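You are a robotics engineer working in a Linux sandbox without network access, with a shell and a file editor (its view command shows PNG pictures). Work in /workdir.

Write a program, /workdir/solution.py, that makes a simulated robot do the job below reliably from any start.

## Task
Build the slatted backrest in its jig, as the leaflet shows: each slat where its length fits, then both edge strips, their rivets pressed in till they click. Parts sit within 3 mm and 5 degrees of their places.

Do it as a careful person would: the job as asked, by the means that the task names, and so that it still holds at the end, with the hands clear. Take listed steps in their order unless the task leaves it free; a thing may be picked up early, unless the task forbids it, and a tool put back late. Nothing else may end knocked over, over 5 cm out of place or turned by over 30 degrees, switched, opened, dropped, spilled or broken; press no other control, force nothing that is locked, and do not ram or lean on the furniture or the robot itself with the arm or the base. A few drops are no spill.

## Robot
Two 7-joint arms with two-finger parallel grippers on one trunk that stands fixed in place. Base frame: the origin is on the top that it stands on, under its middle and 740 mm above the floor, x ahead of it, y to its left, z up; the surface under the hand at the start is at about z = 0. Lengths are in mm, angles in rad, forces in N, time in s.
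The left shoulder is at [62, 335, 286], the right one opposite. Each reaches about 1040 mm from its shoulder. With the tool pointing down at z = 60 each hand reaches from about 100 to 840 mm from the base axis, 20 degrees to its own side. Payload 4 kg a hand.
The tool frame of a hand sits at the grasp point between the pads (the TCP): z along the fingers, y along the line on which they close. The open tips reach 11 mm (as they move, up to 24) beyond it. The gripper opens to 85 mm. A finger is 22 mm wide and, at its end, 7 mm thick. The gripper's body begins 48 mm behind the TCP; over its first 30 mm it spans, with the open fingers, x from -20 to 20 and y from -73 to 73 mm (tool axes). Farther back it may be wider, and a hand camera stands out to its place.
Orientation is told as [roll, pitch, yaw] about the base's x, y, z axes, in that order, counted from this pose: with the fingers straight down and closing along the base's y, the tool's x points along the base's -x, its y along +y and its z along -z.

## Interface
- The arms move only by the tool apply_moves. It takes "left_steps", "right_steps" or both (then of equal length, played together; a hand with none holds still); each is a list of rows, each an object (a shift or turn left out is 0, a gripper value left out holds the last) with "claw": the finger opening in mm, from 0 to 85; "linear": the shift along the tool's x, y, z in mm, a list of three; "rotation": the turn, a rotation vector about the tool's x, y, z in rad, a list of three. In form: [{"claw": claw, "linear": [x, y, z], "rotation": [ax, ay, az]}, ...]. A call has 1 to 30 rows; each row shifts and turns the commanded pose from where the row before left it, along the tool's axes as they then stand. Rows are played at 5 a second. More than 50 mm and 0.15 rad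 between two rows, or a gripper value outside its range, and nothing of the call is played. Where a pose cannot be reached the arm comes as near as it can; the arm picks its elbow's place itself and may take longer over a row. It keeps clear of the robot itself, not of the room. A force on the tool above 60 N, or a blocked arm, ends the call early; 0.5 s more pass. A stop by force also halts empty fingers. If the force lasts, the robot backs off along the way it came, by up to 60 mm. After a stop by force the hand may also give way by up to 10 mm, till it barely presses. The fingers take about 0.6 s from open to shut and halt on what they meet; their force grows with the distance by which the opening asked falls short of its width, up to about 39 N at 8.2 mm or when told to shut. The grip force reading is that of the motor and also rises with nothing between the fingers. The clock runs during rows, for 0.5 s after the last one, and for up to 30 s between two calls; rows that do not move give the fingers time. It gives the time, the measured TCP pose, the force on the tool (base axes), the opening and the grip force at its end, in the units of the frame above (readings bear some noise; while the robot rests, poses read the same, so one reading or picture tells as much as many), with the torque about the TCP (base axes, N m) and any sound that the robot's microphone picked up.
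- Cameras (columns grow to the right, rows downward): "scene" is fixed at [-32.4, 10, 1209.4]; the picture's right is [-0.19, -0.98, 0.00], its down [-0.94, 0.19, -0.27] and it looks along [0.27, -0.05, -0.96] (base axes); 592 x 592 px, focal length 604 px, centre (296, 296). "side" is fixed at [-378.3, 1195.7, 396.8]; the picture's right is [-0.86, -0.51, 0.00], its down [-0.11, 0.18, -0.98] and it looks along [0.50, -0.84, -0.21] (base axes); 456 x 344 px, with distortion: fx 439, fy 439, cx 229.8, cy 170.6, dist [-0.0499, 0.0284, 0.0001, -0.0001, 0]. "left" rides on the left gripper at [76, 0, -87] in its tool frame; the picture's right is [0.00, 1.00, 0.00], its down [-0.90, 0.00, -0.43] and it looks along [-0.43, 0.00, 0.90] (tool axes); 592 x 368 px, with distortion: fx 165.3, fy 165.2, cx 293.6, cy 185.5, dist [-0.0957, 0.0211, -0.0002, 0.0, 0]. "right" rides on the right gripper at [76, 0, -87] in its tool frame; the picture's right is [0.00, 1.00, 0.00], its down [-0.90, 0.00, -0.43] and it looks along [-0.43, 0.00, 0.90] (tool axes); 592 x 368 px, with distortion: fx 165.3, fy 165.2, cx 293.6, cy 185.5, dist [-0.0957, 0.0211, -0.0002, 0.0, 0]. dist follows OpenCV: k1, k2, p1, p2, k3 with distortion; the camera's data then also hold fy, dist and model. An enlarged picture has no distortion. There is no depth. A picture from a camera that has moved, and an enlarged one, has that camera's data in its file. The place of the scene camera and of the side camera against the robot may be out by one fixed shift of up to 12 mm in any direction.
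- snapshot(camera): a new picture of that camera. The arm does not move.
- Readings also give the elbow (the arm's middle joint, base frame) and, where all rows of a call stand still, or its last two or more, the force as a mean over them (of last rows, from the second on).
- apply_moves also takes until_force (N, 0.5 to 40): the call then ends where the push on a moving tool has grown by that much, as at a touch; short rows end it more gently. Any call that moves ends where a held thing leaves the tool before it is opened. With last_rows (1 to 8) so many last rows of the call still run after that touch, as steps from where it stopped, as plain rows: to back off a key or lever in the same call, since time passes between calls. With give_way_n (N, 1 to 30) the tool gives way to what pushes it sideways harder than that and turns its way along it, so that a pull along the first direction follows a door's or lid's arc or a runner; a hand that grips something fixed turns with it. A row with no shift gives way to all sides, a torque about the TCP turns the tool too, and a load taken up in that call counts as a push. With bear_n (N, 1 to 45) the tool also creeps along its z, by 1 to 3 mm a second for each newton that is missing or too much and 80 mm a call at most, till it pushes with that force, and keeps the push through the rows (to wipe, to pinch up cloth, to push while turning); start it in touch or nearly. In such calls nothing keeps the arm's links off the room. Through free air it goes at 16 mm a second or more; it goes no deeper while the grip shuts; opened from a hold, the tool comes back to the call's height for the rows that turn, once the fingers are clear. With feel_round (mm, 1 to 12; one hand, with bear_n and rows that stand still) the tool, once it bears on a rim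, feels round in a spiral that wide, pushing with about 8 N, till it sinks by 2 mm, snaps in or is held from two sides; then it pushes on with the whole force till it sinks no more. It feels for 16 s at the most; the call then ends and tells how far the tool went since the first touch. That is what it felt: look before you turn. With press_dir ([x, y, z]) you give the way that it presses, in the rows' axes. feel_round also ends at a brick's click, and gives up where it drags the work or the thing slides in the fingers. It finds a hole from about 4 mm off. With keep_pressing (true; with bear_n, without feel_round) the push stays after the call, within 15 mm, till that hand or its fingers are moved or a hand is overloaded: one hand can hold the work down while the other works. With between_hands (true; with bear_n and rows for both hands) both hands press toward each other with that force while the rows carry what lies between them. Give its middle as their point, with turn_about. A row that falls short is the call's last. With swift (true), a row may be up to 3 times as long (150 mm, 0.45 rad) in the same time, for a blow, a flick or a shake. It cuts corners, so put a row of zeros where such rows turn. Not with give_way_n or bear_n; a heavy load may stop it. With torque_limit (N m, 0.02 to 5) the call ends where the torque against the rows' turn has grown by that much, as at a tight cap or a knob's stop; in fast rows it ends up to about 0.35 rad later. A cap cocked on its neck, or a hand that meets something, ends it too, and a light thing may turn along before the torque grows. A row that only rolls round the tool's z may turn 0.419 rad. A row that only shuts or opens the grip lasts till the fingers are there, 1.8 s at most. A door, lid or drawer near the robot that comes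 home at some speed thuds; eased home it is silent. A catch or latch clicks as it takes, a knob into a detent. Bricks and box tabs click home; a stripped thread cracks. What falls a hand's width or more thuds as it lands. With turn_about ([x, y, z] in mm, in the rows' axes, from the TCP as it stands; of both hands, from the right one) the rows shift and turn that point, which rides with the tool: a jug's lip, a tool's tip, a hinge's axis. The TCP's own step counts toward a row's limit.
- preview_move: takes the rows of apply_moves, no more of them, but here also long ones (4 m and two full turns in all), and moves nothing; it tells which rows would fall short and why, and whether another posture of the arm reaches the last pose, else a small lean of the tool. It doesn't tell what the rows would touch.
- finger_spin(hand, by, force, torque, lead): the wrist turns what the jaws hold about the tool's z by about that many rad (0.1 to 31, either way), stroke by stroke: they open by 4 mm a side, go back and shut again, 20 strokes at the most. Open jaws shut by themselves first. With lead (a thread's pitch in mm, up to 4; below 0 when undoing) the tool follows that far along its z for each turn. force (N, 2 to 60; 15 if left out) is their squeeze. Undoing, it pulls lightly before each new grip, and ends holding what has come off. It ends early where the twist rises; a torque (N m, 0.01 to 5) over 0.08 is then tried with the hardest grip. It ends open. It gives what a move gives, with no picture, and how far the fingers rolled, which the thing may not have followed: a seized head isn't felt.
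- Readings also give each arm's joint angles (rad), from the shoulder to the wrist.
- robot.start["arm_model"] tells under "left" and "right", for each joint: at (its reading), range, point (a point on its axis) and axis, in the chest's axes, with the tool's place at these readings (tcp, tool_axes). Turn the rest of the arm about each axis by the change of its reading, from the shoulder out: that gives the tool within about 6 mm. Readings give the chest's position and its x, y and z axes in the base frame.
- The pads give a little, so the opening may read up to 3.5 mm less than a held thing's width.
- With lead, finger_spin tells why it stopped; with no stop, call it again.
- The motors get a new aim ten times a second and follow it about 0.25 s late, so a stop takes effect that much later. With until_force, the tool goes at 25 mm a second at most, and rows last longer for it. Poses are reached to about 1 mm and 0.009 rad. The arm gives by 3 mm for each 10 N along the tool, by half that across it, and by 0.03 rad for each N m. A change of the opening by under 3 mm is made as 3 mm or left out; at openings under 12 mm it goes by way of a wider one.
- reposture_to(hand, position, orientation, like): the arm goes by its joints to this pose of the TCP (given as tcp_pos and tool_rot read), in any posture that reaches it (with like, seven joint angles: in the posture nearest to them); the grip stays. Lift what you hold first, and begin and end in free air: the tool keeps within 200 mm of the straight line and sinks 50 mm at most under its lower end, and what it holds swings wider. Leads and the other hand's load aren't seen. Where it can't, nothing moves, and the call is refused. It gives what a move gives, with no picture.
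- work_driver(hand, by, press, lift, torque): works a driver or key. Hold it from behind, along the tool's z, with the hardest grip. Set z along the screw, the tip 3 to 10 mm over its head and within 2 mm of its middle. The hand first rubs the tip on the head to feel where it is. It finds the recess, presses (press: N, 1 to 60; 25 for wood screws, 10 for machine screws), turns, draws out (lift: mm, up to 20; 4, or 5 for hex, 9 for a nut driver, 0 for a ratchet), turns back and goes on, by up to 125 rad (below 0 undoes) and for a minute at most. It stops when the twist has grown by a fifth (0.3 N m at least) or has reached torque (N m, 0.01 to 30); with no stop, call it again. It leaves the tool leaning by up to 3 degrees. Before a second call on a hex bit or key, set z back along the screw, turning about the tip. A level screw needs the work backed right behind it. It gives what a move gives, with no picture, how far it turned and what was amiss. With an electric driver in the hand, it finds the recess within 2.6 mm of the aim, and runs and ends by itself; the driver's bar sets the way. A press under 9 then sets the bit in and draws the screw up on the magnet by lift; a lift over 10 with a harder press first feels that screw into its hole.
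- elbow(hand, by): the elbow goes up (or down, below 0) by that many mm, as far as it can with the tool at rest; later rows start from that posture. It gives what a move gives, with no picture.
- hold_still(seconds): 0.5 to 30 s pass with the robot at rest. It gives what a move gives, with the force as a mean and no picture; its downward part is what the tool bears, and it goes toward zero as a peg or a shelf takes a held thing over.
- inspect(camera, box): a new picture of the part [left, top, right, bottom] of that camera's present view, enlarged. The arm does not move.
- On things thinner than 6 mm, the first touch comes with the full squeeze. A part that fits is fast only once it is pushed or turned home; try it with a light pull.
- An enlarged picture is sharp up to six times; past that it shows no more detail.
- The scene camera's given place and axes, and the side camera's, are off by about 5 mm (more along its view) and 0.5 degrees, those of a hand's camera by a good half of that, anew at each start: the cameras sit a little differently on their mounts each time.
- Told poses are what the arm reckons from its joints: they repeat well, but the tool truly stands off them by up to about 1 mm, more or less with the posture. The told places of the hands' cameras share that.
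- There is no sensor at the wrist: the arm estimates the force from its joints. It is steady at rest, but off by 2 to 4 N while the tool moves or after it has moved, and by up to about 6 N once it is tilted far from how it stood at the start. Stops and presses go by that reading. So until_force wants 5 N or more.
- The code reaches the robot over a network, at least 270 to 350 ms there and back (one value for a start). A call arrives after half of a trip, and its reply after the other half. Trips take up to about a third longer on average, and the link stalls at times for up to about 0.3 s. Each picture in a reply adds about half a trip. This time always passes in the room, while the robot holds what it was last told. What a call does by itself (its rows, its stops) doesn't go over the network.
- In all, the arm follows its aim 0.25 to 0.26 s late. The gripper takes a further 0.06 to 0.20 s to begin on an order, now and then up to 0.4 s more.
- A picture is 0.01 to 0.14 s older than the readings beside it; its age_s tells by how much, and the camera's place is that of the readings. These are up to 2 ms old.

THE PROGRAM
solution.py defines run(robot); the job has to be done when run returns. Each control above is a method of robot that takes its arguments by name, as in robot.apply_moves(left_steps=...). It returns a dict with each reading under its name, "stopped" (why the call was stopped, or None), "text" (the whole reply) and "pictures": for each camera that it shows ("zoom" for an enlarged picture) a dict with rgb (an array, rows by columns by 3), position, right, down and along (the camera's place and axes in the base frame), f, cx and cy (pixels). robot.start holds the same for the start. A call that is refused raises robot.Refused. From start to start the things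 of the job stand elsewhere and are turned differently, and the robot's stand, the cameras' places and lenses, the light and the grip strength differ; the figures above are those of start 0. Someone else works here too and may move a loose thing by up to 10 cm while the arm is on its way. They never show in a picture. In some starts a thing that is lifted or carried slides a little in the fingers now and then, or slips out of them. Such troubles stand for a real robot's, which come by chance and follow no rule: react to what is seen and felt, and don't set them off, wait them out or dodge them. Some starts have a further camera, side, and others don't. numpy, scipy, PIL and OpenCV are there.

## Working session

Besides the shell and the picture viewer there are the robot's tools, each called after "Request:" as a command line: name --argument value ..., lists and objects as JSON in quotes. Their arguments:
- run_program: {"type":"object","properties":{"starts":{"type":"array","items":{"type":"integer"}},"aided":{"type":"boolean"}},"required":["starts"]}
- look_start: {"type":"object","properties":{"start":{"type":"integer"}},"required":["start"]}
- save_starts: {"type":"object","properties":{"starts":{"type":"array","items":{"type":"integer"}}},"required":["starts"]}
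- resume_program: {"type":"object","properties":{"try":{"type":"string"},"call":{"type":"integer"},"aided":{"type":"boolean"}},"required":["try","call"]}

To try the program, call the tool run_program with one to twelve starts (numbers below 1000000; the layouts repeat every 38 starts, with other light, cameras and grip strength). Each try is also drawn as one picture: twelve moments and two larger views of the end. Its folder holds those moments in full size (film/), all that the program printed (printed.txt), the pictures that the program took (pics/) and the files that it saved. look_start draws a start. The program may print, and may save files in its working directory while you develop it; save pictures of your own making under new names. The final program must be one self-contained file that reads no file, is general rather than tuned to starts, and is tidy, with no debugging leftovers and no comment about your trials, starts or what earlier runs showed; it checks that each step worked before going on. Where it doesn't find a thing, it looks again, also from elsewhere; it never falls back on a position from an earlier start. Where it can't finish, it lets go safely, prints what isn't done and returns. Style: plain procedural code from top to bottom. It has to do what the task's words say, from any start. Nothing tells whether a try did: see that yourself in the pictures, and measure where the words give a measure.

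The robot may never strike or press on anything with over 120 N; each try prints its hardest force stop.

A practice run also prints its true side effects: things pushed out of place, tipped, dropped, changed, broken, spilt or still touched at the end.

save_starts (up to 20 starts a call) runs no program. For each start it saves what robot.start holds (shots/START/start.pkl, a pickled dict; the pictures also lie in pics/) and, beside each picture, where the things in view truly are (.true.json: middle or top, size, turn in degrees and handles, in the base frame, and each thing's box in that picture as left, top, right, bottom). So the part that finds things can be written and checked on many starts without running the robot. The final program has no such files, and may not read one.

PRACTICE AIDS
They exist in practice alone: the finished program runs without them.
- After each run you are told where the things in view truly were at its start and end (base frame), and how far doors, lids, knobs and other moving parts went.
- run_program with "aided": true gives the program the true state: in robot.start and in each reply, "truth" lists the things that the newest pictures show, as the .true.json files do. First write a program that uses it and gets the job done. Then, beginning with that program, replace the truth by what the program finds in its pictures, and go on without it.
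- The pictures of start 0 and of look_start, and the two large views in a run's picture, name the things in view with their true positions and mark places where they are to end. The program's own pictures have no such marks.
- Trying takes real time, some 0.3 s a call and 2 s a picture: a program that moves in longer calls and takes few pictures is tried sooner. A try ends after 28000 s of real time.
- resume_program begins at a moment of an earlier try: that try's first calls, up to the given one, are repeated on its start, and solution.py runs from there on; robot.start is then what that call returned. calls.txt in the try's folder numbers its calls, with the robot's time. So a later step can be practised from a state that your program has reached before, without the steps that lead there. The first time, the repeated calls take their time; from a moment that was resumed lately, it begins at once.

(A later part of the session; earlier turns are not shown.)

```bash
cd /workdir; cat src/c_vision.py
```

```text
# ------------------------------------------------------------------------------------- pictures

def told_pose(shot):
    told = pose(shot["position"])
    told[:3, :3] = Rotation.from_matrix(np.c_[shot["right"], shot["down"], shot["along"]]).as_matrix()
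    return told


def view_of(picture):
    """The pose that takes base coordinates to camera coordinates."""
    return inv(picture.told @ job.mount[picture.hand])


def pixels(picture, points):
    """Picture places of points in camera coordinates."""
    return picture.centre + picture.f * points[..., :2] / np.maximum(points[..., 2:], 1.0)


def project(picture, points):
    return pixels(picture, apply(view_of(picture), points))


def ground_points(picture, places, z):
    """Where the rays through picture places come down to the height z."""
    camera = inv(view_of(picture))
    rays = np.c_[(np.atleast_2d(places) - picture.centre) / picture.f, np.ones(np.size(places) // 2)] @ camera[:3, :3].T
    return camera[:3, 3] + rays * ((z - camera[2, 3]) / np.minimum(rays[:, 2], -0.05))[:, None]


def sample(image, places, smooth=True):
    """Image values at an array of picture places; 0 outside the image."""
    grid = np.clip(places, -9999, 9999).astype(np.float32)
    return cv2.remap(image, grid[..., 0], grid[..., 1], cv2.INTER_LINEAR if smooth else cv2.INTER_NEAREST)


def fill(mask, corners, value=1):
    hull = cv2.convexHull(np.round(8 * np.clip(corners, -9999, 9999)).astype(np.int32))
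    return cv2.fillConvexPoly(mask, hull, value, shift=3)


def silhouette(picture, pieces, where, grow=0):
    mask = np.zeros(picture.rgb.shape[:2], np.uint8)
    view = view_of(picture) @ where
    for piece in pieces:
        points = apply(view, piece)
        if points[:, 2].min() > 1:
            fill(mask, pixels(picture, points))
    return cv2.dilate(mask, disc(grow))


def disc(radius):
    size = 2 * int(round(radius)) + 1
    return cv2.getStructuringElement(cv2.MORPH_ELLIPSE, (size, size))


def tones(rgb):
    """Per pixel: lack of green, warmth and brightness, as logarithms."""
    red, green, blue = np.moveaxis(np.log(cv2.GaussianBlur(rgb, (0, 0), 1.0) + 2), -1, 0)
    return np.dstack([red + blue - 2 * green, red - blue, green])


def table_tone(rgb):
    """The commonest greenish tone of a wide picture."""
    values = tones(rgb).reshape(-1, 3)
    values = values[(values[:, 2] > 3.7) & (values[:, 2] < 5.45)]
    values = values[values[:, 0] < np.percentile(values[:, 0], 15) + 0.1]
    return np.median(values, 0)


def colour_maps(rgb, table):
    """How much each pixel looks like each kind of thing (0 to 1). A strip is blue, but in glare only just."""
    grey, warm, light = np.moveaxis(tones(rgb) - table.astype(np.float32), -1, 0)

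    def above(values, level, width):
        return np.clip(0.5 + (values - level) / width, 0, 1)

    strip, wood = above(-warm, 0.40, 0.2), above(warm, 0.38, 0.2)
    neutral = above(grey, 0.17, 0.12) * (1 - strip) * (1 - wood)
    backdrop = ((neutral < 0.3) & (light > -1.0)).astype(np.float32)
    level = cv2.blur(light * backdrop, (121, 121)) / (cv2.blur(backdrop, (121, 121)) + 0.02)
    bright = above(light - level, -0.28, 0.2)
    dark = np.maximum(neutral * (1 - bright), above(level - light, 1.0, 0.3))
    bare = above(-abs(grey), -0.13, 0.06) * above(-abs(warm), -0.22, 0.1)
    return {"table": bare * (1 - dark), "wood": wood * (1 - dark), "blue": strip * (1 - dark),
            "strip": above(-warm, 0.14, 0.2), "grey": neutral, "slat": neutral * bright, "dark": dark}


def develop(hand, shot, tool, opening):
    """Turn a picture of the robot's into one with camera pose, colour maps and the mask of what is in view."""
    picture = SimpleNamespace(hand=hand, rgb=np.asarray(shot["rgb"], np.float32), told=told_pose(shot), tool=tool,
                              f=shot["f"], centre=np.array([shot["cx"], shot["cy"]]) - 0.5, opening=opening)
    if hand not in job.table_tone:
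        job.table_tone[hand] = table_tone(picture.rgb)
    picture.colours = colour_maps(picture.rgb, job.table_tone[hand])
    margin = picture.f * (0.004 if hand in job.calibrated else 0.05)
    picture.open = 1 - silhouette(picture, gripper_pieces(opening), tool, margin + 1)
    picture.open[:4] = picture.open[-4:] = picture.open[:, :4] = picture.open[:, -4:] = 0
    return picture


# ------------------------------------------------------------------------------ fitting outlines

def visible_edges(picture, shape, view, mask):
    """The shape's edge samples that can be seen: points, picture places, outward normals, lip flags."""
    edges = shape.edges
    rays = inv(view)[:3, 3] - edges[:, :3]
    first, second = (edges[:, 6:9] * rays).sum(1) > 0, (edges[:, 9:12] * rays).sum(1) > 0
    lip = edges[:, 12] > 0
    edges = edges[np.where(lip, first, first & ~second if shape is FRAME else first != second)]
    points = apply(view, edges[:, :3])
    places = pixels(picture, points)
    along = pixels(picture, apply(view, edges[:, :3] + 0.1 * edges[:, 3:6])) - places
    normals = unit(along[:, ::-1] * [1, -1])
    outward = np.where(edges[:, 12:] > 0, edges[:, 9:12], edges[:, 6:9] + edges[:, 9:12])
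    outward = pixels(picture, apply(view, edges[:, :3] + 0.1 * outward)) - places
    normals *= np.where((normals * outward).sum(1) < 0, -1, 1)[:, None]
    keep = points[:, 2] > 20
    if keep.any():
        keep &= sample(mask, places[None], False)[0] > 0
        if shape.colour in ("slat", "strip") or shape is RIVET:
            own = silhouette(picture, shape.pieces, inv(view_of(picture)) @ view)
            keep &= (sample(own, (places + 2.0 * normals)[None], False)[0] == 0) | (edges[:, 12] > 0)
    return edges[keep, :3], places[keep], normals[keep], edges[keep, 12] > 0


def find_edges(picture, colour, places, normals, lip, reach):
    """How far along its normal each edge lies from its expected place, and whether it is a clear one."""
    steps = np.arange(-np.ceil(reach) - 4, np.ceil(reach) + 4.1, 0.5)
    lines = places[:, None] + steps[None, :, None] * normals[:, None]
    along = (normals[:, ::-1] * [1, -1])[:, None]
    profile = sum(sample(picture.rgb, lines + k * along) for k in (-1, 0, 1)) / 3
    slope = 2 * ndimage.gaussian_filter1d(profile, 1.6, axis=1, order=1)
    strength = np.where(lip[:, None], -slope.sum(2) / np.sqrt(3), norm(slope, axis=2))
    member = sample(picture.colours[colour], lines)
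    leaving = np.where(lip[:, None], 1, np.clip(np.roll(member, 5, 1) - np.roll(member, -5, 1), 0, 1))
    if colour == "dark":
        leaving = np.maximum(leaving, 0.5 * (slope.sum(2) > 0))
    peak = (strength >= np.roll(strength, 1, 1)) & (strength > np.roll(strength, -1, 1)) & (abs(steps) <= reach)
    height, width = picture.open.shape
    peak &= ((lines > 2) & (lines < [width - 3, height - 3])).all(2)
    score = peak * np.sqrt(np.maximum(strength, 0)) * (0.15 + leaving) * np.exp(-0.5 * (steps / reach) ** 2)
    rows, best = np.arange(len(places)), np.clip(score.argmax(1), 1, len(steps) - 2)
    before, top, after = (strength[rows, best + k] for k in (-1, 0, 1))
    offsets = steps[best] + 0.25 * np.clip((before - after) / np.minimum(before - 2 * top + after, -1e-6), -1, 1)
    clear = (score[rows, best] > 0) & (top > 2.0)
    return offsets, clear * (0.25 + 0.75 * leaving[rows, best])


def fit_outlines(sights, spread, reaches, changes=0.0):
    """Find the small changes that lay outlines on their pictures.

    A sight is (picture, shape, mask, view), where view(changes) takes the shape to the camera.
    spread is each change's expected size, and reaches the search width of each round in mm.
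    Gives the changes, the outline's visible points and whether each of them lies on an edge.
    """
    spread = np.asarray(spread, float)
    changes = changes + np.zeros(len(spread))
    for reach_mm in reaches:
        matrix, pull = np.diag(spread ** -2.0), -changes / spread ** 2
        seen, hits = [np.zeros((0, 3))], [np.zeros(0, bool)]
        for picture, shape, mask, view in sights:
            points, places, normals, lip = visible_edges(picture, shape, view(changes), mask)
            if len(points) < 5:
                continue
            scale = picture.f / np.median(apply(view(changes), points)[:, 2])
            reach = max(2.0, reach_mm * scale)
            offsets, trust = find_edges(picture, shape.colour, places, normals, lip, reach)
            if shape is FRAME and reach_mm > 1.3:
                trust[lip] = 0  # Shadows in the pockets look like their lips, so the rim comes first.
            slopes = np.array([((pixels(picture, apply(view(changes + step), points)) - places) * normals).sum(1)
                               for step in np.diag(spread * 1e-3)]).T / (spread * 1e-3)
            weights = trust / (1 + (offsets / (0.35 * reach)) ** 2) ** 2 / max(1.0, 0.4 * reach) ** 2
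            matrix += slopes.T @ (slopes * weights[:, None])
            pull += slopes.T @ (weights * offsets)
            seen.append(points)
            hits.append((trust > 0.4) & (abs(offsets) < max(1.2, 0.5 * scale)))
        changes += np.linalg.solve(matrix, pull)
    return changes, np.vstack(seen), np.concatenate(hits)


def locate(pictures, shape, guess, spread, reach, hidden_by=()):
    """Refine a shape's pose. spread: shifts and turns about its own axes and, for a slat, its stretch.

    A picture from a second place may be a little off against the first.
    The result's share is the part of the outline that lies on edges; ends is the same for a bar's ends.
    """
    def view(picture):
        apart = norm(picture.told[:3, 3] - pictures[0].told[:3, 3]) > 5
        return lambda changes: (view_of(picture) @ moved(guess, apart * changes[7:]) @ nudge(changes)
                                @ np.diag([1 + changes[6], 1, 1, 1]))

    sights = [(picture, shape, uncovered(picture, hidden_by), view(picture)) for picture in pictures]
    reaches = [*np.geomspace(reach, 0.6, 3 + int(2 * np.log(reach / 0.6))), 0.6]
    changes, points, hits = fit_outlines(sights, (*spread, 1e-6)[:7] + (0.3, 0.3, 0.3), reaches)
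    at_ends = abs(points[:, 0]) > shape.points[:, 0].max() - np.where(abs(points[:, 1]) < 4, 15, 0.5)
    return SimpleNamespace(shape=shape, pose=guess @ nudge(changes), stretch=1 + changes[6], hits=hits.sum(),
                           share=hits.sum() / max(len(hits), 20),
                           ends=1.0 if shape is RIVET else hits[at_ends].sum() / max(at_ends.sum(), 5))


def same_colour(shape, things):
    return [thing for thing in things if thing.shape.colour == shape.colour]


def uncovered(picture, things):
    """The mask of the pixels that show neither the hand nor one of the things."""
    mask = picture.open
    for thing in things:
        mask = mask & (1 - silhouette(picture, thing.shape.pieces, thing.pose, 1 + picture.f / 150))
    return mask


def photograph(hand, points=None, margin=6):
    """An enlarged picture of some points of the room, or the whole view without distortion."""
    arm, lens = job.arm[hand], job.robot.start["pictures"][hand]
    size = np.array(lens["rgb"].shape[1::-1], float)
    low, high = np.zeros(2), size
    if points is not None:
        rays = apply(inv(arm.tool @ job.camera[hand] @ job.mount[hand]), np.atleast_2d(points))
        rays = np.clip(rays[:, :2] / np.maximum(rays[:, 2:], 1), -2, 2)
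        square = (rays ** 2).sum(1, keepdims=True)
        places = lens["f"] * rays * (1 + lens["dist"][0] * square + lens["dist"][1] * square ** 2) + [lens["cx"], lens["cy"]]
        half = size / 2 * np.clip(((np.ptp(places, axis=0) + 2 * margin) / size).max(), 1 / 6, 1)
        centre = np.clip((places.min(0) + places.max(0)) / 2, half, size - half)
        low, high = centre - half, centre + half
    reply = note(job.robot.inspect(camera=hand, box=np.r_[low, high].tolist()))
    return develop(hand, reply["pictures"]["zoom"], arm.tool, arm.opening)
```

```bash
cd /workdir; cat src/d_find.py
```

```text
# ---------------------------------------------------------------------------------- looking round

def cheapest(options, judge):
    """The option with the least sum of its own cost and the judge's; the judge's None rules it out."""
    best, least = None, np.inf
    for option in sorted(options, key=lambda option: option.cost):
        if option.cost >= least:
            break
        extra = judge(option, least - option.cost)
        if extra is not None and option.cost + extra < least:
            best = option
            best.total = least = option.cost + extra
    return best


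def look(points, height, hands=HANDS, wish=lambda tool, eye: 0.0, showing=None):
    """Take a camera above some points and photograph them, or others. wish gives each pose a further cost."""
    points = np.atleast_2d(points)
    centre = points.mean(0)
    slants = [np.zeros(3)] + [size * towards(k * np.pi / 4) for size in (0.22, 0.45, 0.7) for k in range(8)]
    options = []
    for heading, lean in itertools.product(np.arange(16) * np.pi / 8, (0, 0.3, -0.3, 0.6, -0.6)):
        upright = tool_pose((0, 0, 0), heading, lean)
        for slant in slants:
            eye = centre + height * (UP + slant)
            x, y, z = ((points - eye) @ upright[:3, :3]).T
            if (x > -0.45 * z).all() and (x < 0.3 * z).all() and (abs(y) < 1.2 * z).all():
                tool = moved(upright, eye - upright[:3, :3] @ CAMERA_AT)
                cost = 3 * norm(slant) + 0.5 * abs(lean) + wish(tool, eye)
                options += [SimpleNamespace(cost=cost, hand=hand, tool=tool) for hand in hands]
    heights = travel_map()

    def judge(option, allowed):
        arm, joints = job.arm[option.hand], posture(option.hand, option.tool)
        if joints is None:
            return None
        cost = strain(joints) + 0.3 * abs(joints - arm.joints).max() + setbacks_at(option.hand, option.tool)
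        cloud = moving_cloud(option.hand, arm.opening, None)
        if cost < allowed and headroom(apply(option.tool, cloud), heights) > 3:
            return None if hover_over(option.hand, option.tool, cloud, heights) is None else cost
        return None

    for _ in range(3):
        view = cheapest(options, judge)
        if view is None:
            break
        try:
            travel(view.hand, view.tool)
            return photograph(view.hand, points if showing is None else showing)
        except Setback:
            job.setbacks.append(view)
    raise Setback("no camera gets a view there")


def setbacks_at(hand, tool):
    """A cost for poses like those at which something went wrong before."""
    return sum(2.5 for old in job.setbacks if old.hand == hand and norm(old.tool[:3, 3] - tool[:3, 3]) < 30
               and norm(old.tool[:3, :3] - tool[:3, :3]) < 0.5)


def look_twice(points, height, showing=None):
    """Two pictures of some points from directions that differ enough to tell heights."""
    first = look(points, height, job.calibrated, showing=showing)
    before = first.told[:3, 3]
    second = look(points, height, [first.hand], lambda tool, eye: 30 * max(0, 0.42 - norm(eye - before) / height), showing)
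    return [first, second]


def from_above(picture, image, z):
    """An image laid on a 4 mm grid of the map, as if all that it shows lay at the height z."""
    xs, ys = np.meshgrid(*(start + np.arange(0, size, 4) for start, size in zip(MAP_ORIGIN, MAP_SIZE)))
    return sample((image * picture.open).astype(np.float32), project(picture, np.dstack([xs, ys, np.full(xs.shape, z)])))


def map_room(pictures):
    """Mark as obstacles all places where neither table nor a known part has been seen."""
    for picture in pictures:
        seen = (from_above(picture, picture.colours["table"], 0) > 0.6).astype(np.uint8)
        job.table |= cv2.morphologyEx(seen, cv2.MORPH_OPEN, disc(2))
    job.table |= (part_heights(10)[::4, ::4] > 0).astype(np.uint8)
    labels, _ = ndimage.label(cv2.morphologyEx(job.table, cv2.MORPH_CLOSE, disc(4)))
    sizes = np.bincount(labels.ravel())
    free = (labels > 0) & (sizes[labels] > 0.15 * sizes[1:].max())
    inside = [np.argwhere(free)[:, ::-1]] + [(place[:2] + ring(150, 16)[:, :2] - MAP_ORIGIN) / 4 for place in job.stands]
    inside = np.vstack(inside)
    inside = fill(np.zeros_like(job.table), np.vstack([inside, inside * [0, 1]])) > 0
    # Obstacles may lean back a little from their foot, as a leaflet on its stand does.
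    depth = np.cumsum(~free, 1)
    depth -= np.maximum.accumulate(depth * free, 1)
    room = np.where(inside, np.where(free, TABLE, np.minimum(20 + 16 * depth, TALL)), WALL).astype(np.float32)
    for place, radius in POSTS:
        fill(room, (ring(radius, 16)[:, :2] + place - MAP_ORIGIN) / 4, TALL)
    job.room, job.room_for_links = (cv2.resize(cv2.dilate(room, disc(margin / 4)), MAP_SIZE, interpolation=cv2.INTER_NEAREST)
                                    for margin in (8, LINK_RADIUS + 4))


def scan_table(x, height):
    """Pictures of the table in bands across the robot's reach, taken from about the line at x."""
    ys = MAP_ORIGIN[1] + np.flatnonzero((job.room[:, 400:900] < 0).any(1))
    low, high = np.clip((-900, 700) if job.frame is None else job.frame[1, 3] + np.array([-520, 440]),
                        ys.min() + 110, ys.max() - 110)
    pictures = []
    for y in np.linspace(low, high, 2 + int((high - low) / 195)):
        try:
            pictures.append(look([[x - 350, y, 0], [x + 350, y, 0]], height, [HANDS[int(y > 0)]]))
        except Setback:
            continue
        map_room(pictures[-1:])
    return pictures


# ------------------------------------------------------------------------ the frame and the cameras

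def find_frame(pictures):
    """Search the pictures for the grey trapezoid with the jig's wood inside it."""
    seen = np.maximum(sum(from_above(picture, 1, FRAME_HEIGHT) for picture in pictures), 1)
    grey = sum(from_above(p, p.colours["dark"] + p.colours["slat"], FRAME_HEIGHT) for p in pictures) / seen
    wood = sum(from_above(p, p.colours["wood"], FRAME_HEIGHT) for p in pictures) / seen
    matches = []
    for heading in np.radians(np.arange(0, 360, 3)):
        outer, inner, middle = (fill(np.zeros((121, 121), np.float32),
                                     60 + apply(pose(heading=heading), frame_outline(inset, 0))[:, :2] / 4)
                                for inset in (2, 24, 45))
        score = cv2.filter2D(grey, -1, (outer - inner) / (outer - inner).sum()) + cv2.filter2D(wood, -1, middle / middle.sum())
        _, best, _, place = cv2.minMaxLoc(score)
        matches.append((best, heading, place))
    score, heading, place = max(matches)
    guess = pose([*(MAP_ORIGIN + 4 * np.array(place)), FRAME_HEIGHT], heading)
    nearest = min(pictures, key=lambda picture: norm(picture.told[:3, 3] - guess[:3, 3]))
    return locate([nearest], FRAME, guess, (6, 6, 3, 1e-3, 1e-3, 0.03), 10).pose if score > 1.4 else None


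def calibrate(hand):
    """Measure how a hand's camera sits on its mount, from its pads and three views of the frame."""
    set_fingers(hand, 30)
    points = apply(job.frame, ring(25, 4))
    azimuth = heading_of(job.frame[:3, 3] - SHOULDER[hand])
    pictures = []
    for spin in sorted((-1.9, 0, 1.9), key=lambda spin: spin * np.sign(job.arm[hand].joints[6]), reverse=True):
        pictures.append(look(points, 250, [hand], lambda tool, eye: 2 * abs(wrap(heading_of(tool[:3, 0]) - azimuth + spin)),
                             apply(job.frame, frame_outline(0, 0))))
    close_up = photograph(hand, apply(job.arm[hand].tool, pad_shape(30).edges[:, :3]), 15)
    job.mount[hand], job.frame = fit_mount(pictures, close_up)
    job.jig[hand] = job.frame
    job.calibrated.append(hand)


def fit_mount(pictures, close_up):
    """The camera's true pose against its told one, and the frame's pose. Each view may be a little off."""
    level = pose([*job.frame[:2, 3], FRAME_HEIGHT + TABLE / 2], heading_of(job.frame[:3, 0]))

    def frame_at(changes):
        return level @ pose(changes[6:9], changes[9])

    def view(k):
        return lambda changes: (inv(moved(pictures[k].told, changes[10 + 3 * k:13 + 3 * k]) @ nudge(changes))
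                                @ frame_at(changes))

    sights = [(picture, FRAME, picture.open, view(k)) for k, picture in enumerate(pictures)]
    spread = [5, 5, 9] + [0.007] * 3 + [8, 8, 0.3, 0.02] + [0.3] * 9 + [0.04]
    changes, _, hits = fit_outlines(sights, spread, (16, 14, 12, 10, 8, 6, 4, 3, 2, 1.5, 1, 0.6))
    if hits.mean() < 0.55:
        raise Setback("the frame's outline does not fit the pictures")
    sights.append((close_up, pad_shape(close_up.opening), np.ones_like(close_up.open),
                   lambda changes: inv(close_up.told @ nudge(changes)) @ close_up.tool @ np.diag([1, 1 + changes[-1], 1, 1])))
    changes, _, _ = fit_outlines(sights, spread, (2.5, 2, 1.5, 1, 0.6, 0.6), changes)
    return nudge(changes), frame_at(changes)


def sight_frame(pictures, hidden_by):
    """Measure the frame anew within its play in the jig. Shadows look much like its lips, so several places are tried."""
    jig, fits = job.jig[pictures[0].hand], []
    for guess in [job.frame] + [moved(jig, shift) for shift in sorted(1.3 * box(range(-2, 3), range(-2, 3), [0]), key=norm)[:21]]:
        fit = locate(pictures, FRAME, guess, (1, 1, 0.5, 0.002, 0.002, 0.004), 1.2, hidden_by)
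        if norm(fit.pose[:2, 3] - jig[:2, 3]) < 4 and fit.share > 0.5:
            fits.append(fit)
            if fit.share > 0.88 and fit.hits >= max(other.hits for other in fits):
                break
    if not fits:
        return job.frame
    fit = max(fits, key=lambda fit: fit.hits * fit.share)
    job.frame = pose([*fit.pose[:2, 3], job.frame[2, 3]], heading_of(fit.pose[:3, 0]))
    for seat in job.placed:
        seat.pose = job.frame @ seat.local
    return fit.pose


# --------------------------------------------------------------------------------- the loose parts

def patches(picture, mask, z, thinnest):
    """The whole patches of a mask that are thick enough, each as points at the height z."""
    scale = picture.f / (picture.told[2, 3] - z)
    labels, _ = ndimage.label(cv2.morphologyEx(mask, cv2.MORPH_OPEN, disc(max(1, thinnest / 2 * scale))))
    cut = set(labels[cv2.erode(picture.open, disc(2)) == 0])
    found = []
    for label in set(np.flatnonzero(np.bincount(labels.ravel()) > 35 * scale ** 2)) - cut - {0}:
        points = ground_points(picture, np.argwhere(labels == label)[:, ::-1], z)
        centre, sides, angle = cv2.minAreaRect(points[:, :2].astype(np.float32))
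        if job.room[cells(np.array(centre))] < WALL:
            found.append(SimpleNamespace(points=points, centre=np.r_[centre, z], length=max(sides), width=min(sides),
                                         heading=np.radians(angle + 90 * (sides[1] > sides[0]))))
    return found


def bands(points):
    """The straight bands of a bar's size among points, one to a square millimetre."""
    found, left = [], np.ones(len(points), bool)
    flanks = np.r_[np.ones(5), np.zeros(25), np.ones(5)]
    while left.sum() > 700 and len(found) < 5:
        matches = []
        for heading in np.radians(np.arange(0, 180, 1.5)):
            across = np.round(points @ towards(heading + np.pi / 2)).astype(int)
            lines = across - across.min() + 20
            fresh, whole = (np.bincount(some, minlength=lines.max() + 21) for some in (lines[left], lines))
            score = np.convolve(fresh, np.ones(19), "same") - np.convolve(whole, flanks, "same")
            matches.append((score.max(), heading, score.argmax() + across.min() - 20))
        score, heading, offset = max(matches)
        aside = abs(points @ towards(heading + np.pi / 2) - offset)
        along = np.sort(points[aside < 6] @ towards(heading))
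        along = max(np.split(along, np.flatnonzero(np.diff(along) > 70) + 1), key=len)
        if score < 500 or not len(along):
            break
        left &= aside > 13
        centre = offset * towards(heading + np.pi / 2) + (along[0] + along[-1]) / 2 * towards(heading) + points[0, 2] * UP
        found.append(SimpleNamespace(centre=centre, heading=heading, length=np.ptp(along)))
    return [band for band in found if 140 < band.length < 340]


def bar_patches(picture, shape, z):
    """Where bars like a shape may lie: patches of the right size, and bands where bars lie across others."""
    mask = (picture.colours["blue" if shape is STRIP else "slat"] > 0.5) & uncovered(picture, same_colour(shape, job.placed))
    found, rest = [], [np.zeros((0, 3))]
    for patch in patches(picture, mask, z, 2):
        if 190 < patch.length < 340 and 6 < patch.width < 50:
            found.append(patch)
        if not (215 < patch.length < 300 and patch.width < 36):
            rest.append(patch.points[job.room[cells(patch.points)] < 0])
    scale = picture.f / (picture.told[2, 3] - z)
    spots = np.vstack(rest)[:, None] + box(*[(np.arange(1 + int(1 / scale)) - int(1 / scale) / 2)] * 2, [0])
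    return found + bands(np.unique(np.round(spots.reshape(-1, 3)), axis=0))


def resting(shape, where, heights):
    """A shape's pose raised or lowered till it stands on the map."""
    return moved(where, (TABLE / -2 - headroom(apply(where, shape.points), heights)) * UP)


def on_table(shape, where):
    return moved(where, (0.3 - apply(where, shape.points)[:, 2].min()) * UP)


def bar_guesses(patch, shape, heights):
    """The ways a bar may rest under a patch: upright first, then on either side or upside down."""
    guesses = []
    for roll in (0, np.pi / 2, -np.pi / 2, np.pi) if shape.colour == "slat" else (0, np.pi / 2):
        for pitches in (np.arange(0, 0.3, 0.01), np.arange(0, -0.3, -0.01)):
            tilted = [pose(patch.centre, patch.heading, pitch, roll) @ pose((0, 0, -shape.height / 2)) for pitch in pitches]
            lowest = min((resting(shape, where, heights) for where in tilted), key=lambda where: where[2, 3])
            if not guesses or abs(lowest - guesses[-1]).max() > 1e-6:
                guesses.append(lowest)
    return guesses


def slat_of_length(length):
    return SLATS[np.argmin(abs(SLAT_LENGTHS - length))]


def is_sure(fit):
    return fit.share > 0.72 and fit.ends > 0.6


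def fit_bar(pictures, shape, guesses, others):
    """The best fit of a bar among the guesses; for a slat this also settles which one it is."""
    fits, others = [], same_colour(shape, others)
    for guess in guesses:
        give = 0.05 if shape.colour == "slat" else 1e-6
        fit = locate(pictures, shape, guess, (6, 4, 4, 0.05, 0.05, 0.05, give), 10, others)
        if shape.colour == "slat":
            length = shape.length * fit.stretch
            fit = locate(pictures, slat_of_length(length), fit.pose, (1, 1, 1, 0.02, 0.01, 0.01), 1.5, others)
        fits.append(fit)
        if is_sure(fit):
            break
    fit = max(fits, key=lambda fit: fit.share + 0.3 * fit.ends)
    heading, pitch, roll = Rotation.from_matrix(fit.pose[:3, :3]).as_euler("ZYX")
    if abs(pitch) < 0.03 and abs(np.sin(2 * roll)) < 0.25 and apply(fit.pose, fit.shape.points)[:, 2].min() < 5:
        fit.pose = on_table(fit.shape, pose(fit.pose[:3, 3], heading, 0, round(2 * roll / np.pi) * np.pi / 2))
    return fit


def nearest_pictures(pictures, point):
    """The two pictures that show a point most nearly from above."""
    showing = [p for p in pictures if sample(p.open, project(p, point)[None, None], False)[0, 0]]
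    showing = [picture for picture in showing if picture.hand in job.calibrated] or showing
    return sorted(showing, key=lambda picture: norm(picture.told[:2, 3] - point[:2]))[:2]


def lies_at(thing, centre, heading):
    """Whether a part lies about at a place and, if it is a bar, along a heading."""
    own = heading_of(thing.pose[:3, 0])
    along, aside, _ = abs((centre - middle_of(thing)) @ pose(heading=own)[:3, :3])
    return along < 8 + 0.3 * thing.shape.length and aside < 13 and (thing.shape is RIVET or abs(np.sin(heading - own)) < 0.1)


def is_among(thing, things):
    return any(lies_at(other, middle_of(thing), heading_of(thing.pose[:3, 0])) for other in same_colour(thing.shape, things))


def heights_with(things):
    """The heights of the jig, the parts in their seats and the bars among some things."""
    known, job.loose = job.loose, [thing for thing in things if thing.shape is not RIVET]
    heights, job.loose = part_heights(0), known
    return heights


def nearest_first(pictures, find):
    """What is found in each of the pictures, in the order of the distance from its camera."""
    seen = [(norm(picture.told[:2, 3] - patch.centre[:2]), patch) for picture in pictures for patch in find(picture)]
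    return [patch for _, patch in sorted(seen, key=lambda pair: pair[0])]


def find_parts(pictures):
    """Add the loose parts that the pictures show to the known ones, in place of their older selves."""
    found, older = [], job.loose
    for kind, z in ((SLATS[0], 15), (STRIP, 8)):
        for patch in nearest_first(pictures, lambda picture: bar_patches(picture, kind, z)):
            if not any(lies_at(thing, patch.centre, patch.heading) for thing in same_colour(kind, found) if is_sure(thing)):
                shape = STRIP if kind is STRIP else slat_of_length(patch.length)
                others = [thing for thing in found + older if is_sure(thing) and not lies_at(thing, patch.centre, patch.heading)]
                fit = fit_bar(nearest_pictures(pictures, patch.centre), shape,
                              bar_guesses(patch, shape, heights_with(others)), others + job.placed)
                found += [fit] * int(fit.share > 0.5)
    heights = heights_with(found)
    for patch in nearest_first(pictures, lambda picture: rivet_patches(picture, found + same_colour(RIVET, job.placed))):
        guess = resting(RIVET, pose(patch.centre - 5 * towards(patch.heading), patch.heading), heights)
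        found.append(SimpleNamespace(shape=RIVET, pose=guess, share=0.5 * patch.surround, ends=0.0))
    job.loose = []
    for thing in sorted(found + older, key=lambda thing: not is_sure(thing)):
        twin = thing.shape.colour == "slat" and is_sure(thing) and any(other.shape is thing.shape for other in job.loose)
        if not twin and not is_among(thing, job.loose + job.placed):
            job.loose.append(thing)


def middle_of(thing):
    return apply(thing.pose, (thing.shape.points.min(0) + thing.shape.points.max(0)) / 2)


def rivet_patches(picture, known):
    """Dark patches of a rivet's size that have table, wood or the backrest all round them."""
    scale = picture.f / (picture.told[2, 3] - 8)
    bars = [silhouette(picture, thing.shape.pieces, thing.pose) for thing in job.placed if thing.shape is not RIVET]
    frame = silhouette(picture, [np.vstack(FRAME.rails)] if bars else FRAME.rails, job.frame, 1 + 2 * scale)
    mask = 1 - frame + frame * cv2.erode(np.max([0 * frame] + bars, 0), disc(2 * scale))
    mask &= (picture.colours["dark"] > 0.5) & uncovered(picture, known)
    found = patches(picture, cv2.morphologyEx(mask, cv2.MORPH_CLOSE, disc(max(1, scale))), 8, 4.8)
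    backdrop = np.maximum(picture.colours["table"] + picture.colours["wood"], 0.7 * (frame | (1 - uncovered(picture, known))))
    for patch in found:
        patch.surround = sample(backdrop.astype(np.float32), project(picture, patch.centre + ring(22, 24))[None]).mean()
    return [patch for patch in found if 7 < patch.length < 38 and 5 < patch.width < 27 and patch.surround > 0.55
            and job.room[cells(patch.centre)] < TALL]


def forget(thing):
    job.loose = [other for other in job.loose if other is not thing]


def rivet_guesses(picture, near):
    """The poses at which a rivet's outline runs best along steps from dark to light and from grey to colour."""
    scale = picture.f / norm(picture.told[:3, 3] - near)
    slopes = 0
    for image, level in ((np.log(picture.rgb.mean(2) + 4), 0.06), (-picture.colours["grey"], 0.15)):
        slope = np.dstack(np.gradient(cv2.GaussianBlur(image, (0, 0), 0.7 * scale))[::-1]) * scale
        slopes += (slope / (norm(slope, axis=2, keepdims=True) + level)).astype(np.float32)
    shifts = scale * box(*[np.arange(-13, 13.1, 0.65)] * 2, [0])[:, None, :2]
    matches = []
    for heading, pitch in [*itertools.product(np.radians(np.arange(0, 360, 7.5)), (0.3, -0.05)), (0, -np.pi / 2)]:
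        where = pose(near, heading, pitch) @ pose((-3.5, 0, 0))
        _, places, normals, _ = visible_edges(picture, RIVET, view_of(picture) @ where, picture.open)
        if len(places) > 20:
            scores = (sample(slopes, places + shifts) * normals).sum((1, 2)) / (len(places) + 25)
            shift = ground_points(picture, project(picture, near) + shifts[scores.argmax()], near[2])[0] - near
            matches.append((scores.max(), where[:3, 3] + shift, heading, pitch))
    # One outline cannot tell a shank that slants down from one that slants up.
    matches = sorted(matches, key=lambda match: -match[0])[:3]
    return [pose(at, heading, slant) for _, at, heading, pitch in matches
            for slant in ((0.3, -0.05, -0.35) if pitch > -1 else (pitch, -pitch))]


def fit_rivet(pictures, thing, heights):
    """The pose of a rivet that lies near its known place, on the table or on whatever else is there."""
    eye = inv(view_of(pictures[0]))[:3, 3]
    fits = [locate(pictures, RIVET, thing.pose, (2, 2, 2, 1e-6, 0.15, 0.15), 4)]
    for guess in rivet_guesses(pictures[0], middle_of(thing)):
        lowest = apply(guess, RIVET.points)[:, 2].min()
        for level in np.unique(np.round(heights[cells(guess[:3, 3] + ring(4, 6))] / 3) * 3):
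            ray = guess[:3, 3] - eye
            where = moved(guess, ray * (level - lowest) / ray[2])
            fits.append(locate(pictures, RIVET, where, (2, 2, 2, 1e-6, 0.15, 0.15), 3))
    fit = max(fits, key=lambda fit: fit.share)
    if apply(fit.pose, RIVET.points)[:, 2].min() < 3.5:
        height = on_table(RIVET, fit.pose)[2, 3]
        fit.pose[:3, 3] = ground_points(pictures[0], project(pictures[0], fit.pose[:3, 3]), height)[0]
    return fit


def examine(thing):
    """Measure from close by how a part lies, and which slat it is."""
    forget(thing)
    near, others = middle_of(thing), [other for other in job.loose if is_sure(other)]
    if thing.shape is RIVET:
        fit = fit_rivet(look_twice(near + ring(22, 4), 190), thing, heights_with(others))
        sure = fit.share > 0.7
    else:
        points = apply(thing.pose, thing.shape.points)
        pictures = look_twice(points, 260, (points[::8, None] + ring(25, 4)).reshape(-1, 3))
        patch = SimpleNamespace(centre=near, heading=heading_of(thing.pose[:3, 0]))
        fit = fit_bar(pictures, thing.shape, [thing.pose] + bar_guesses(patch, thing.shape, heights_with(others)),
                      others + job.placed)
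        sure = fit.share > 0.6 and fit.ends > 0.4
        if norm((near - job.frame[:3, 3])[:2]) < 150:
            sight_frame(pictures, job.placed + [fit])
    if not sure:
        job.missed_at = near
        job.blanks += [near] * (thing.shape is RIVET)
        raise Setback("the part does not lie where it was seen")
    job.loose = [other for other in job.loose if not is_among(other, [fit])] + [fit]
    return fit


def survey(x=330, height=427):
    """Scan the whole table and list the loose parts anew."""
    pictures = scan_table(x, height)
    job.loose = []
    find_parts(pictures)
    map_room([])


def search(shape):
    """The loose parts that may be of a shape. If none is known, look where one was missed, then everywhere."""
    def candidates():
        return [thing for thing in job.loose
                if (thing.shape is shape or thing.shape.colour == shape.colour and not is_sure(thing))
                and all(norm(middle_of(thing) - blank) > 15 for blank in job.blanks)]

    if job.missed_at is not None:
        near, job.missed_at = job.missed_at * [1, 1, 0], None
        with contextlib.suppress(Setback):
            find_parts(look_twice(near + ring(30, 4), 400, ring(130 + shape.points[:, 0].max(), 8) + near))
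    for x, height in ((330, 427), (220, 380), (440, 427)):
        if not candidates():
            survey(x, height)
        if not candidates():
            job.blanks = []
    if not candidates():
        raise Setback("the part is nowhere to be seen")
    return candidates()
```

```bash
cd /workdir; cat src/e_grips.py
```

```text
# ---------------------------------------------------------------------------------- choosing grips

def seating_grips(thing):
    """Grips with which a part can go straight into its seat."""
    shape, grips = thing.shape, []
    if shape is RIVET:
        # The head sits at the finger tips, and the shank slants out of them toward the camera.
        axis = thing.pose[:3, 0]
        for slant, offset, spare in itertools.product(np.radians((24, 28, 32, 36, 40)), (0, 2, 4, 6), (11, 7, 4)):
            lean = np.arccos(np.clip(-axis[2], -1, 1)) - slant
            if lean < 1.1:
                tool = tool_pose(thing.pose[:3, 3], heading_of(axis), lean) @ pose((offset, 0, 2.5 - tip_reach(shape.width)))
                cost = 0.3 * ((11 + offset) * np.sin(slant) - 4) + 4 * max(0, lean - 0.95)
                grips.append(SimpleNamespace(cost=cost + 3 / spare, tool=tool, opening=shape.width + spare))
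    elif thing.pose[2, 2] > 0.9:
        # Only the thin finger tips fit between the slats, and beside a strip they come down on the rim.
        for side, lean, offset, less, spare in itertools.product((0, np.pi), (0, 0.15, -0.15, 0.3, -0.3),
                                                                 (12, 25, 0, 40, -15), (0, 1.5), (13, 8, 5)):
            if shape is STRIP:
                top, bite = STRIP_THICK, 5.5 - 11 * abs(lean) - less
            else:
                top = slat_top(shape.length, offset)
                bite = 6.5 - 8 * abs(lean - slat_top(shape.length, offset + 1) + top) - less
            if bite > 3.5:
                tips = thing.pose @ pose(heading=side) @ tool_pose((offset, 0, top - bite), 0, lean)
                cost = abs(offset - 12) / 20 + 5 * abs(lean) + less
                grips.append(SimpleNamespace(cost=cost + 3 / spare, tool=tips @ pose((0, 0, -tip_reach(shape.width))),
                                             opening=shape.width + spare))
    return grips


def shifting_grips(thing):
    """Grips with which a part can at least be lifted and laid down elsewhere."""
    shape, along = thing.shape, heading_of(thing.pose[:3, 0])
    if shape is RIVET:
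        # Best across its head; between the jig and the holder the fingers can only close along the gap.
        turns = np.r_[np.arange(16) * np.pi / 8, np.arange(4) * np.pi / 2 + heading_of(job.frame[:3, 0]) - along]
        lying = abs(thing.pose[2, 0]) < 0.8
        holds = [(lying * (1.5 * abs(np.sin(turn)) + abs(np.sin(2 * turn))), shape.points, turn) for turn in turns]
        offsets = np.arange(-9, 9.1, 1.5)
    else:
        # A slat on its back is taken near an end, so that its arch can be tipped onto the table.
        best = 0.33 * shape.length * (thing.pose[2, 2] < -0.5 and shape is not STRIP)
        holds = [(abs(abs(piece[:, 0].mean()) - best) / 20, piece, turn) for piece in shape.pieces[1::3] for turn in (0, np.pi)]
        offsets = (0, 5, -5)
    grips = []
    for cost, piece, turn in holds:
        points = apply(thing.pose, piece)
        across = points @ towards(along + turn + np.pi / 2)
        contact = (points[across < across.min() + 1.5].mean(0) + points[across > across.max() - 1.5].mean(0)) / 2
        width = np.ptp(across)
        for lean, bite in itertools.product((0, 0.3, -0.3, 0.55, -0.55), (5.5, 3.5, 2, 0.8)):
            tool = tool_pose(contact, along + turn, lean) @ pose((0, 0, bite - tip_reach(width)))
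            grips += [SimpleNamespace(cost=cost + abs(lean) + abs(offset) / 10 + 4 / bite + 3 / spare,
                                      tool=moved(tool, offset * tool[:3, 0]), opening=width + spare)
                      for offset in offsets for spare in (11, 7, 4)]
    return grips


def obstacles(skip=None):
    """Height maps for work close to things, each with the cost of being clear by no more than its margin."""
    return SimpleNamespace(near=[(cost, height_map(margin, skip)) for cost, margin in ((0, 4), (0.6, 2), (1.5, 1))],
                           travel=travel_map())


def pose_cost(hand, tool, opening, load, maps):
    """The cost of lowering a hand into a pose from above, or None if that cannot be done."""
    points = apply(tool, hand_cloud(round(opening), 2))
    if headroom(points, maps.near[-1][1]) <= 1.2 or (joints := posture(hand, tool)) is None:
        return None
    if hover_over(hand, tool, moving_cloud(hand, opening, load), maps.travel) is None:
        return None
    tightness = next(cost for cost, heights in maps.near if headroom(points, heights) > 1.2)
    return tightness + strain(joints) + setbacks_at(hand, tool)


def best_seating(hand, load, seat, maps):
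    """The best tool pose that has a held part over its seat; its goal is the part's pose in the frame."""
    options = []
    for turn in np.arange(24) * np.pi / 12 if seat.shape is RIVET else (0, np.pi):
        goal = pose(seat.local[:3, 3], turn) @ pose(-seat.local[:3, 3]) @ seat.local
        tool = job.frame @ moved(goal, (SHANK if seat.shape is RIVET else 14) * UP) @ inv(load.pose)
        # A rivet's tip shows best against the length of the strip.
        cost = 0.4 * (1 + np.sign(goal[0, 3]) * -np.cos(heading_of(job.frame[:3, :3].T @ tool[:3, 0]))) * (seat.shape is RIVET)
        options.append(SimpleNamespace(cost=cost, hand=hand, tool=tool, goal=goal))
    return cheapest(options, lambda option, allowed: pose_cost(hand, option.tool, load.shape.width, load, maps))


def best_grip(thing, grips, maps, seat=None):
    """The best of some grips for either hand, or None. With a seat, the hand must get there as well."""
    def judge(grip, allowed):
        cost = pose_cost(grip.hand, grip.tool, grip.opening, None, maps)
        if cost is None or seat is None or cost >= allowed:
            return cost
        seating = best_seating(grip.hand, SimpleNamespace(shape=thing.shape, pose=inv(grip.tool) @ thing.pose), seat, maps)
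        return None if seating is None else cost + seating.total

    return cheapest([SimpleNamespace(hand=hand, **vars(grip)) for grip in grips for hand in job.calibrated], judge)


# ----------------------------------------------------------------------------- taking and putting

def look_again(hand, thing):
    """Measure a part once more from right above it; gives the level move that it needs against its known pose."""
    if thing.shape is RIVET:
        picture = photograph(hand, thing.pose[:3, 3] + ring(25, 4))
        fit = locate([picture], RIVET, thing.pose, (1.5, 1.5, 1.5, 1e-6, 0.05, 0.05), 3)
        # One picture hardly tells the distance, but the rivet's height is known.
        fit.pose[:3, 3] = ground_points(picture, project(picture, fit.pose[:3, 3]), thing.pose[2, 3])[0]
    else:
        pictures = [photograph(hand, bar_end(thing.shape, thing.pose, side)) for side in (-1, 1)]
        fit = locate(pictures, thing.shape, thing.pose, (2, 2, 0.7, 0.02, 0.005, 0.01), 4,
                     same_colour(thing.shape, job.placed + job.loose))
    if fit.share < 0.55 or (thing.shape is not RIVET and fit.ends < 0.3):
        raise Setback("the part does not lie where it was seen")
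    turn = Rotation.from_matrix(fit.pose[:3, :3] @ thing.pose[:3, :3].T).as_rotvec()[2]
    return pose(fit.pose[:3, 3], turn) @ pose(-thing.pose[:3, 3])


def bar_end(shape, where, side):
    return apply(where, box(side * (shape.length / 2 + np.array([-35, 20])), (-24, 24), [0]))


def take(thing, grip):
    """Grip a part and lift it."""
    hand, arm = grip.hand, job.arm[grip.hand]
    job.attempt = grip
    lift_clear(hand)
    set_fingers(hand, grip.opening)
    travel(hand, hover_over(hand, grip.tool, moving_cloud(hand, grip.opening, None), travel_map()))
    job.missed_at = middle_of(thing)
    forget(thing)
    tool = look_again(hand, thing) @ grip.tool
    steer(hand, moved(tool, (arm.tool[2, 3] - tool[2, 3]) * UP))
    if lower(hand, arm.tool[2, 3] - tool[2, 3]):
        if arm.tool[2, 3] > tool[2, 3] + 2.5:
            raise Setback("the fingers came down on something")
        rise(hand, 2)  # The tips reach further as the fingers close.
    note(job.robot.apply_moves(**{hand + "_steps": [{"claw": 0.0}]}))
    if arm.opening < 3.5 or arm.squeeze < 10:
        raise Setback("the fingers found nothing")
    arm.load = SimpleNamespace(shape=thing.shape, pose=inv(grip.tool) @ thing.pose, width=arm.opening)
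    job.missed_at = None
    lift_clear(hand)


def release(hand, spare):
    """Open the fingers just enough; gives the part that they held, which counts as a loose one again."""
    arm = job.arm[hand]
    part = SimpleNamespace(shape=arm.load.shape, pose=arm.tool @ arm.load.pose, share=1.0, ends=0.0)
    arm.load = None
    job.loose.append(part)
    note(job.robot.apply_moves(**{hand + "_steps": [{"claw": float(arm.opening + spare)}, {}]}))
    return part


def attitudes(hand):
    """The best ways to hold the hand while it lays its part on the table, with the TCP over the origin."""
    arm, options = job.arm[hand], []
    cloud = hand_cloud(round(arm.opening + 5), 2)
    rolls = [0] if arm.load.shape is RIVET else np.arange(-1.3, 1.31, 0.1)
    for lean, roll in itertools.product(np.arange(-0.6, 1.01, 0.05), rolls):
        tool = tool_pose((0, 0, 0), 0, lean, roll)
        part = tool @ arm.load.pose
        heights = apply(part, arm.load.shape.points)[:, 2]
        height = 0.6 - min(apply(tool, cloud)[:, 2].min(), heights.min() + 1)
        if arm.load.shape is RIVET:
            askew = 2 * abs(np.arcsin(np.clip(-part[2, 0], -1, 1)) - 0.15)
        else:
            askew = 3 * np.arccos(np.clip(abs(part[2, 2]) if arm.load.shape is STRIP else part[2, 2], -1, 1))
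        cost = askew + 0.1 * (heights.mean() + height) + 0.2 * (heights.min() + height) + 0.3 * abs(lean)
        options.append(SimpleNamespace(cost=cost, tool=moved(tool, height * UP), part=moved(part, height * UP)))
    return sorted(options, key=lambda option: option.cost)[:3]


def set_down(hand):
    """Lay the part in the hand on a free spot, as well as can be for taking it again."""
    arm, maps = job.arm[hand], obstacles()
    spacious = np.maximum(part_heights(20), job.room_for_links)
    shape, ways, options = arm.load.shape, attitudes(hand), []
    for way, heading in itertools.product(ways, np.arange(12) * np.pi / 6):
        for spot in box(np.arange(130, 620, 35), SHOULDER[hand][1] + np.arange(-525, 526, 35), [0]):
            cost = way.cost + norm(spot[:2] - job.frame[:2, 3]) / 150 + norm(spot[:2] - arm.tool[:2, 3]) / 600
            if spacious[cells(spot)] <= TABLE:
                options.append(SimpleNamespace(cost=cost, hand=hand, way=way, spot=spot, heading=heading))

    def judge(option, allowed):
        place = pose(option.spot, option.heading)
        option.tool, part = place @ option.way.tool, place @ option.way.part
        if spacious[cells(apply(part, shape.points))].max() > TABLE:
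            return None
        cost = pose_cost(hand, option.tool, arm.opening + 5, arm.load, maps)
        for error in (-0.4, 0.4) if shape is RIVET else (0,):
            if cost is not None and cost < allowed:
                lying = SimpleNamespace(shape=shape, pose=pose([*part[:2, 3], HEAD_RADIUS * (shape is RIVET)],
                                                               heading_of(part[:3, 0]) + error))
                grip = best_grip(lying, [g for g in seating_grips(lying) if g.opening > shape.width + 10 and g.cost < 2.4], maps)
                cost += 4 if grip is None else grip.total - grip.cost
        return cost

    job.attempt = spot = cheapest(options, judge)
    if spot is None:
        raise Setback("there is no free spot on the table")
    travel(hand, hover_over(hand, spot.tool, moving_cloud(hand, arm.opening, arm.load), maps.travel))
    lower(hand, arm.tool[2, 3] - spot.tool[2, 3])
    part = release(hand, 5)
    rolled = abs(arm.aim[2, 1]) > 0.6
    if rolled:
        job.missed_at = middle_of(part)
    slide(hand, moved(arm.aim, -30 * unit(arm.aim[:3, 2] * [1, 1, 0.1 if rolled else 1])), 4)
    lift_clear(hand)
```

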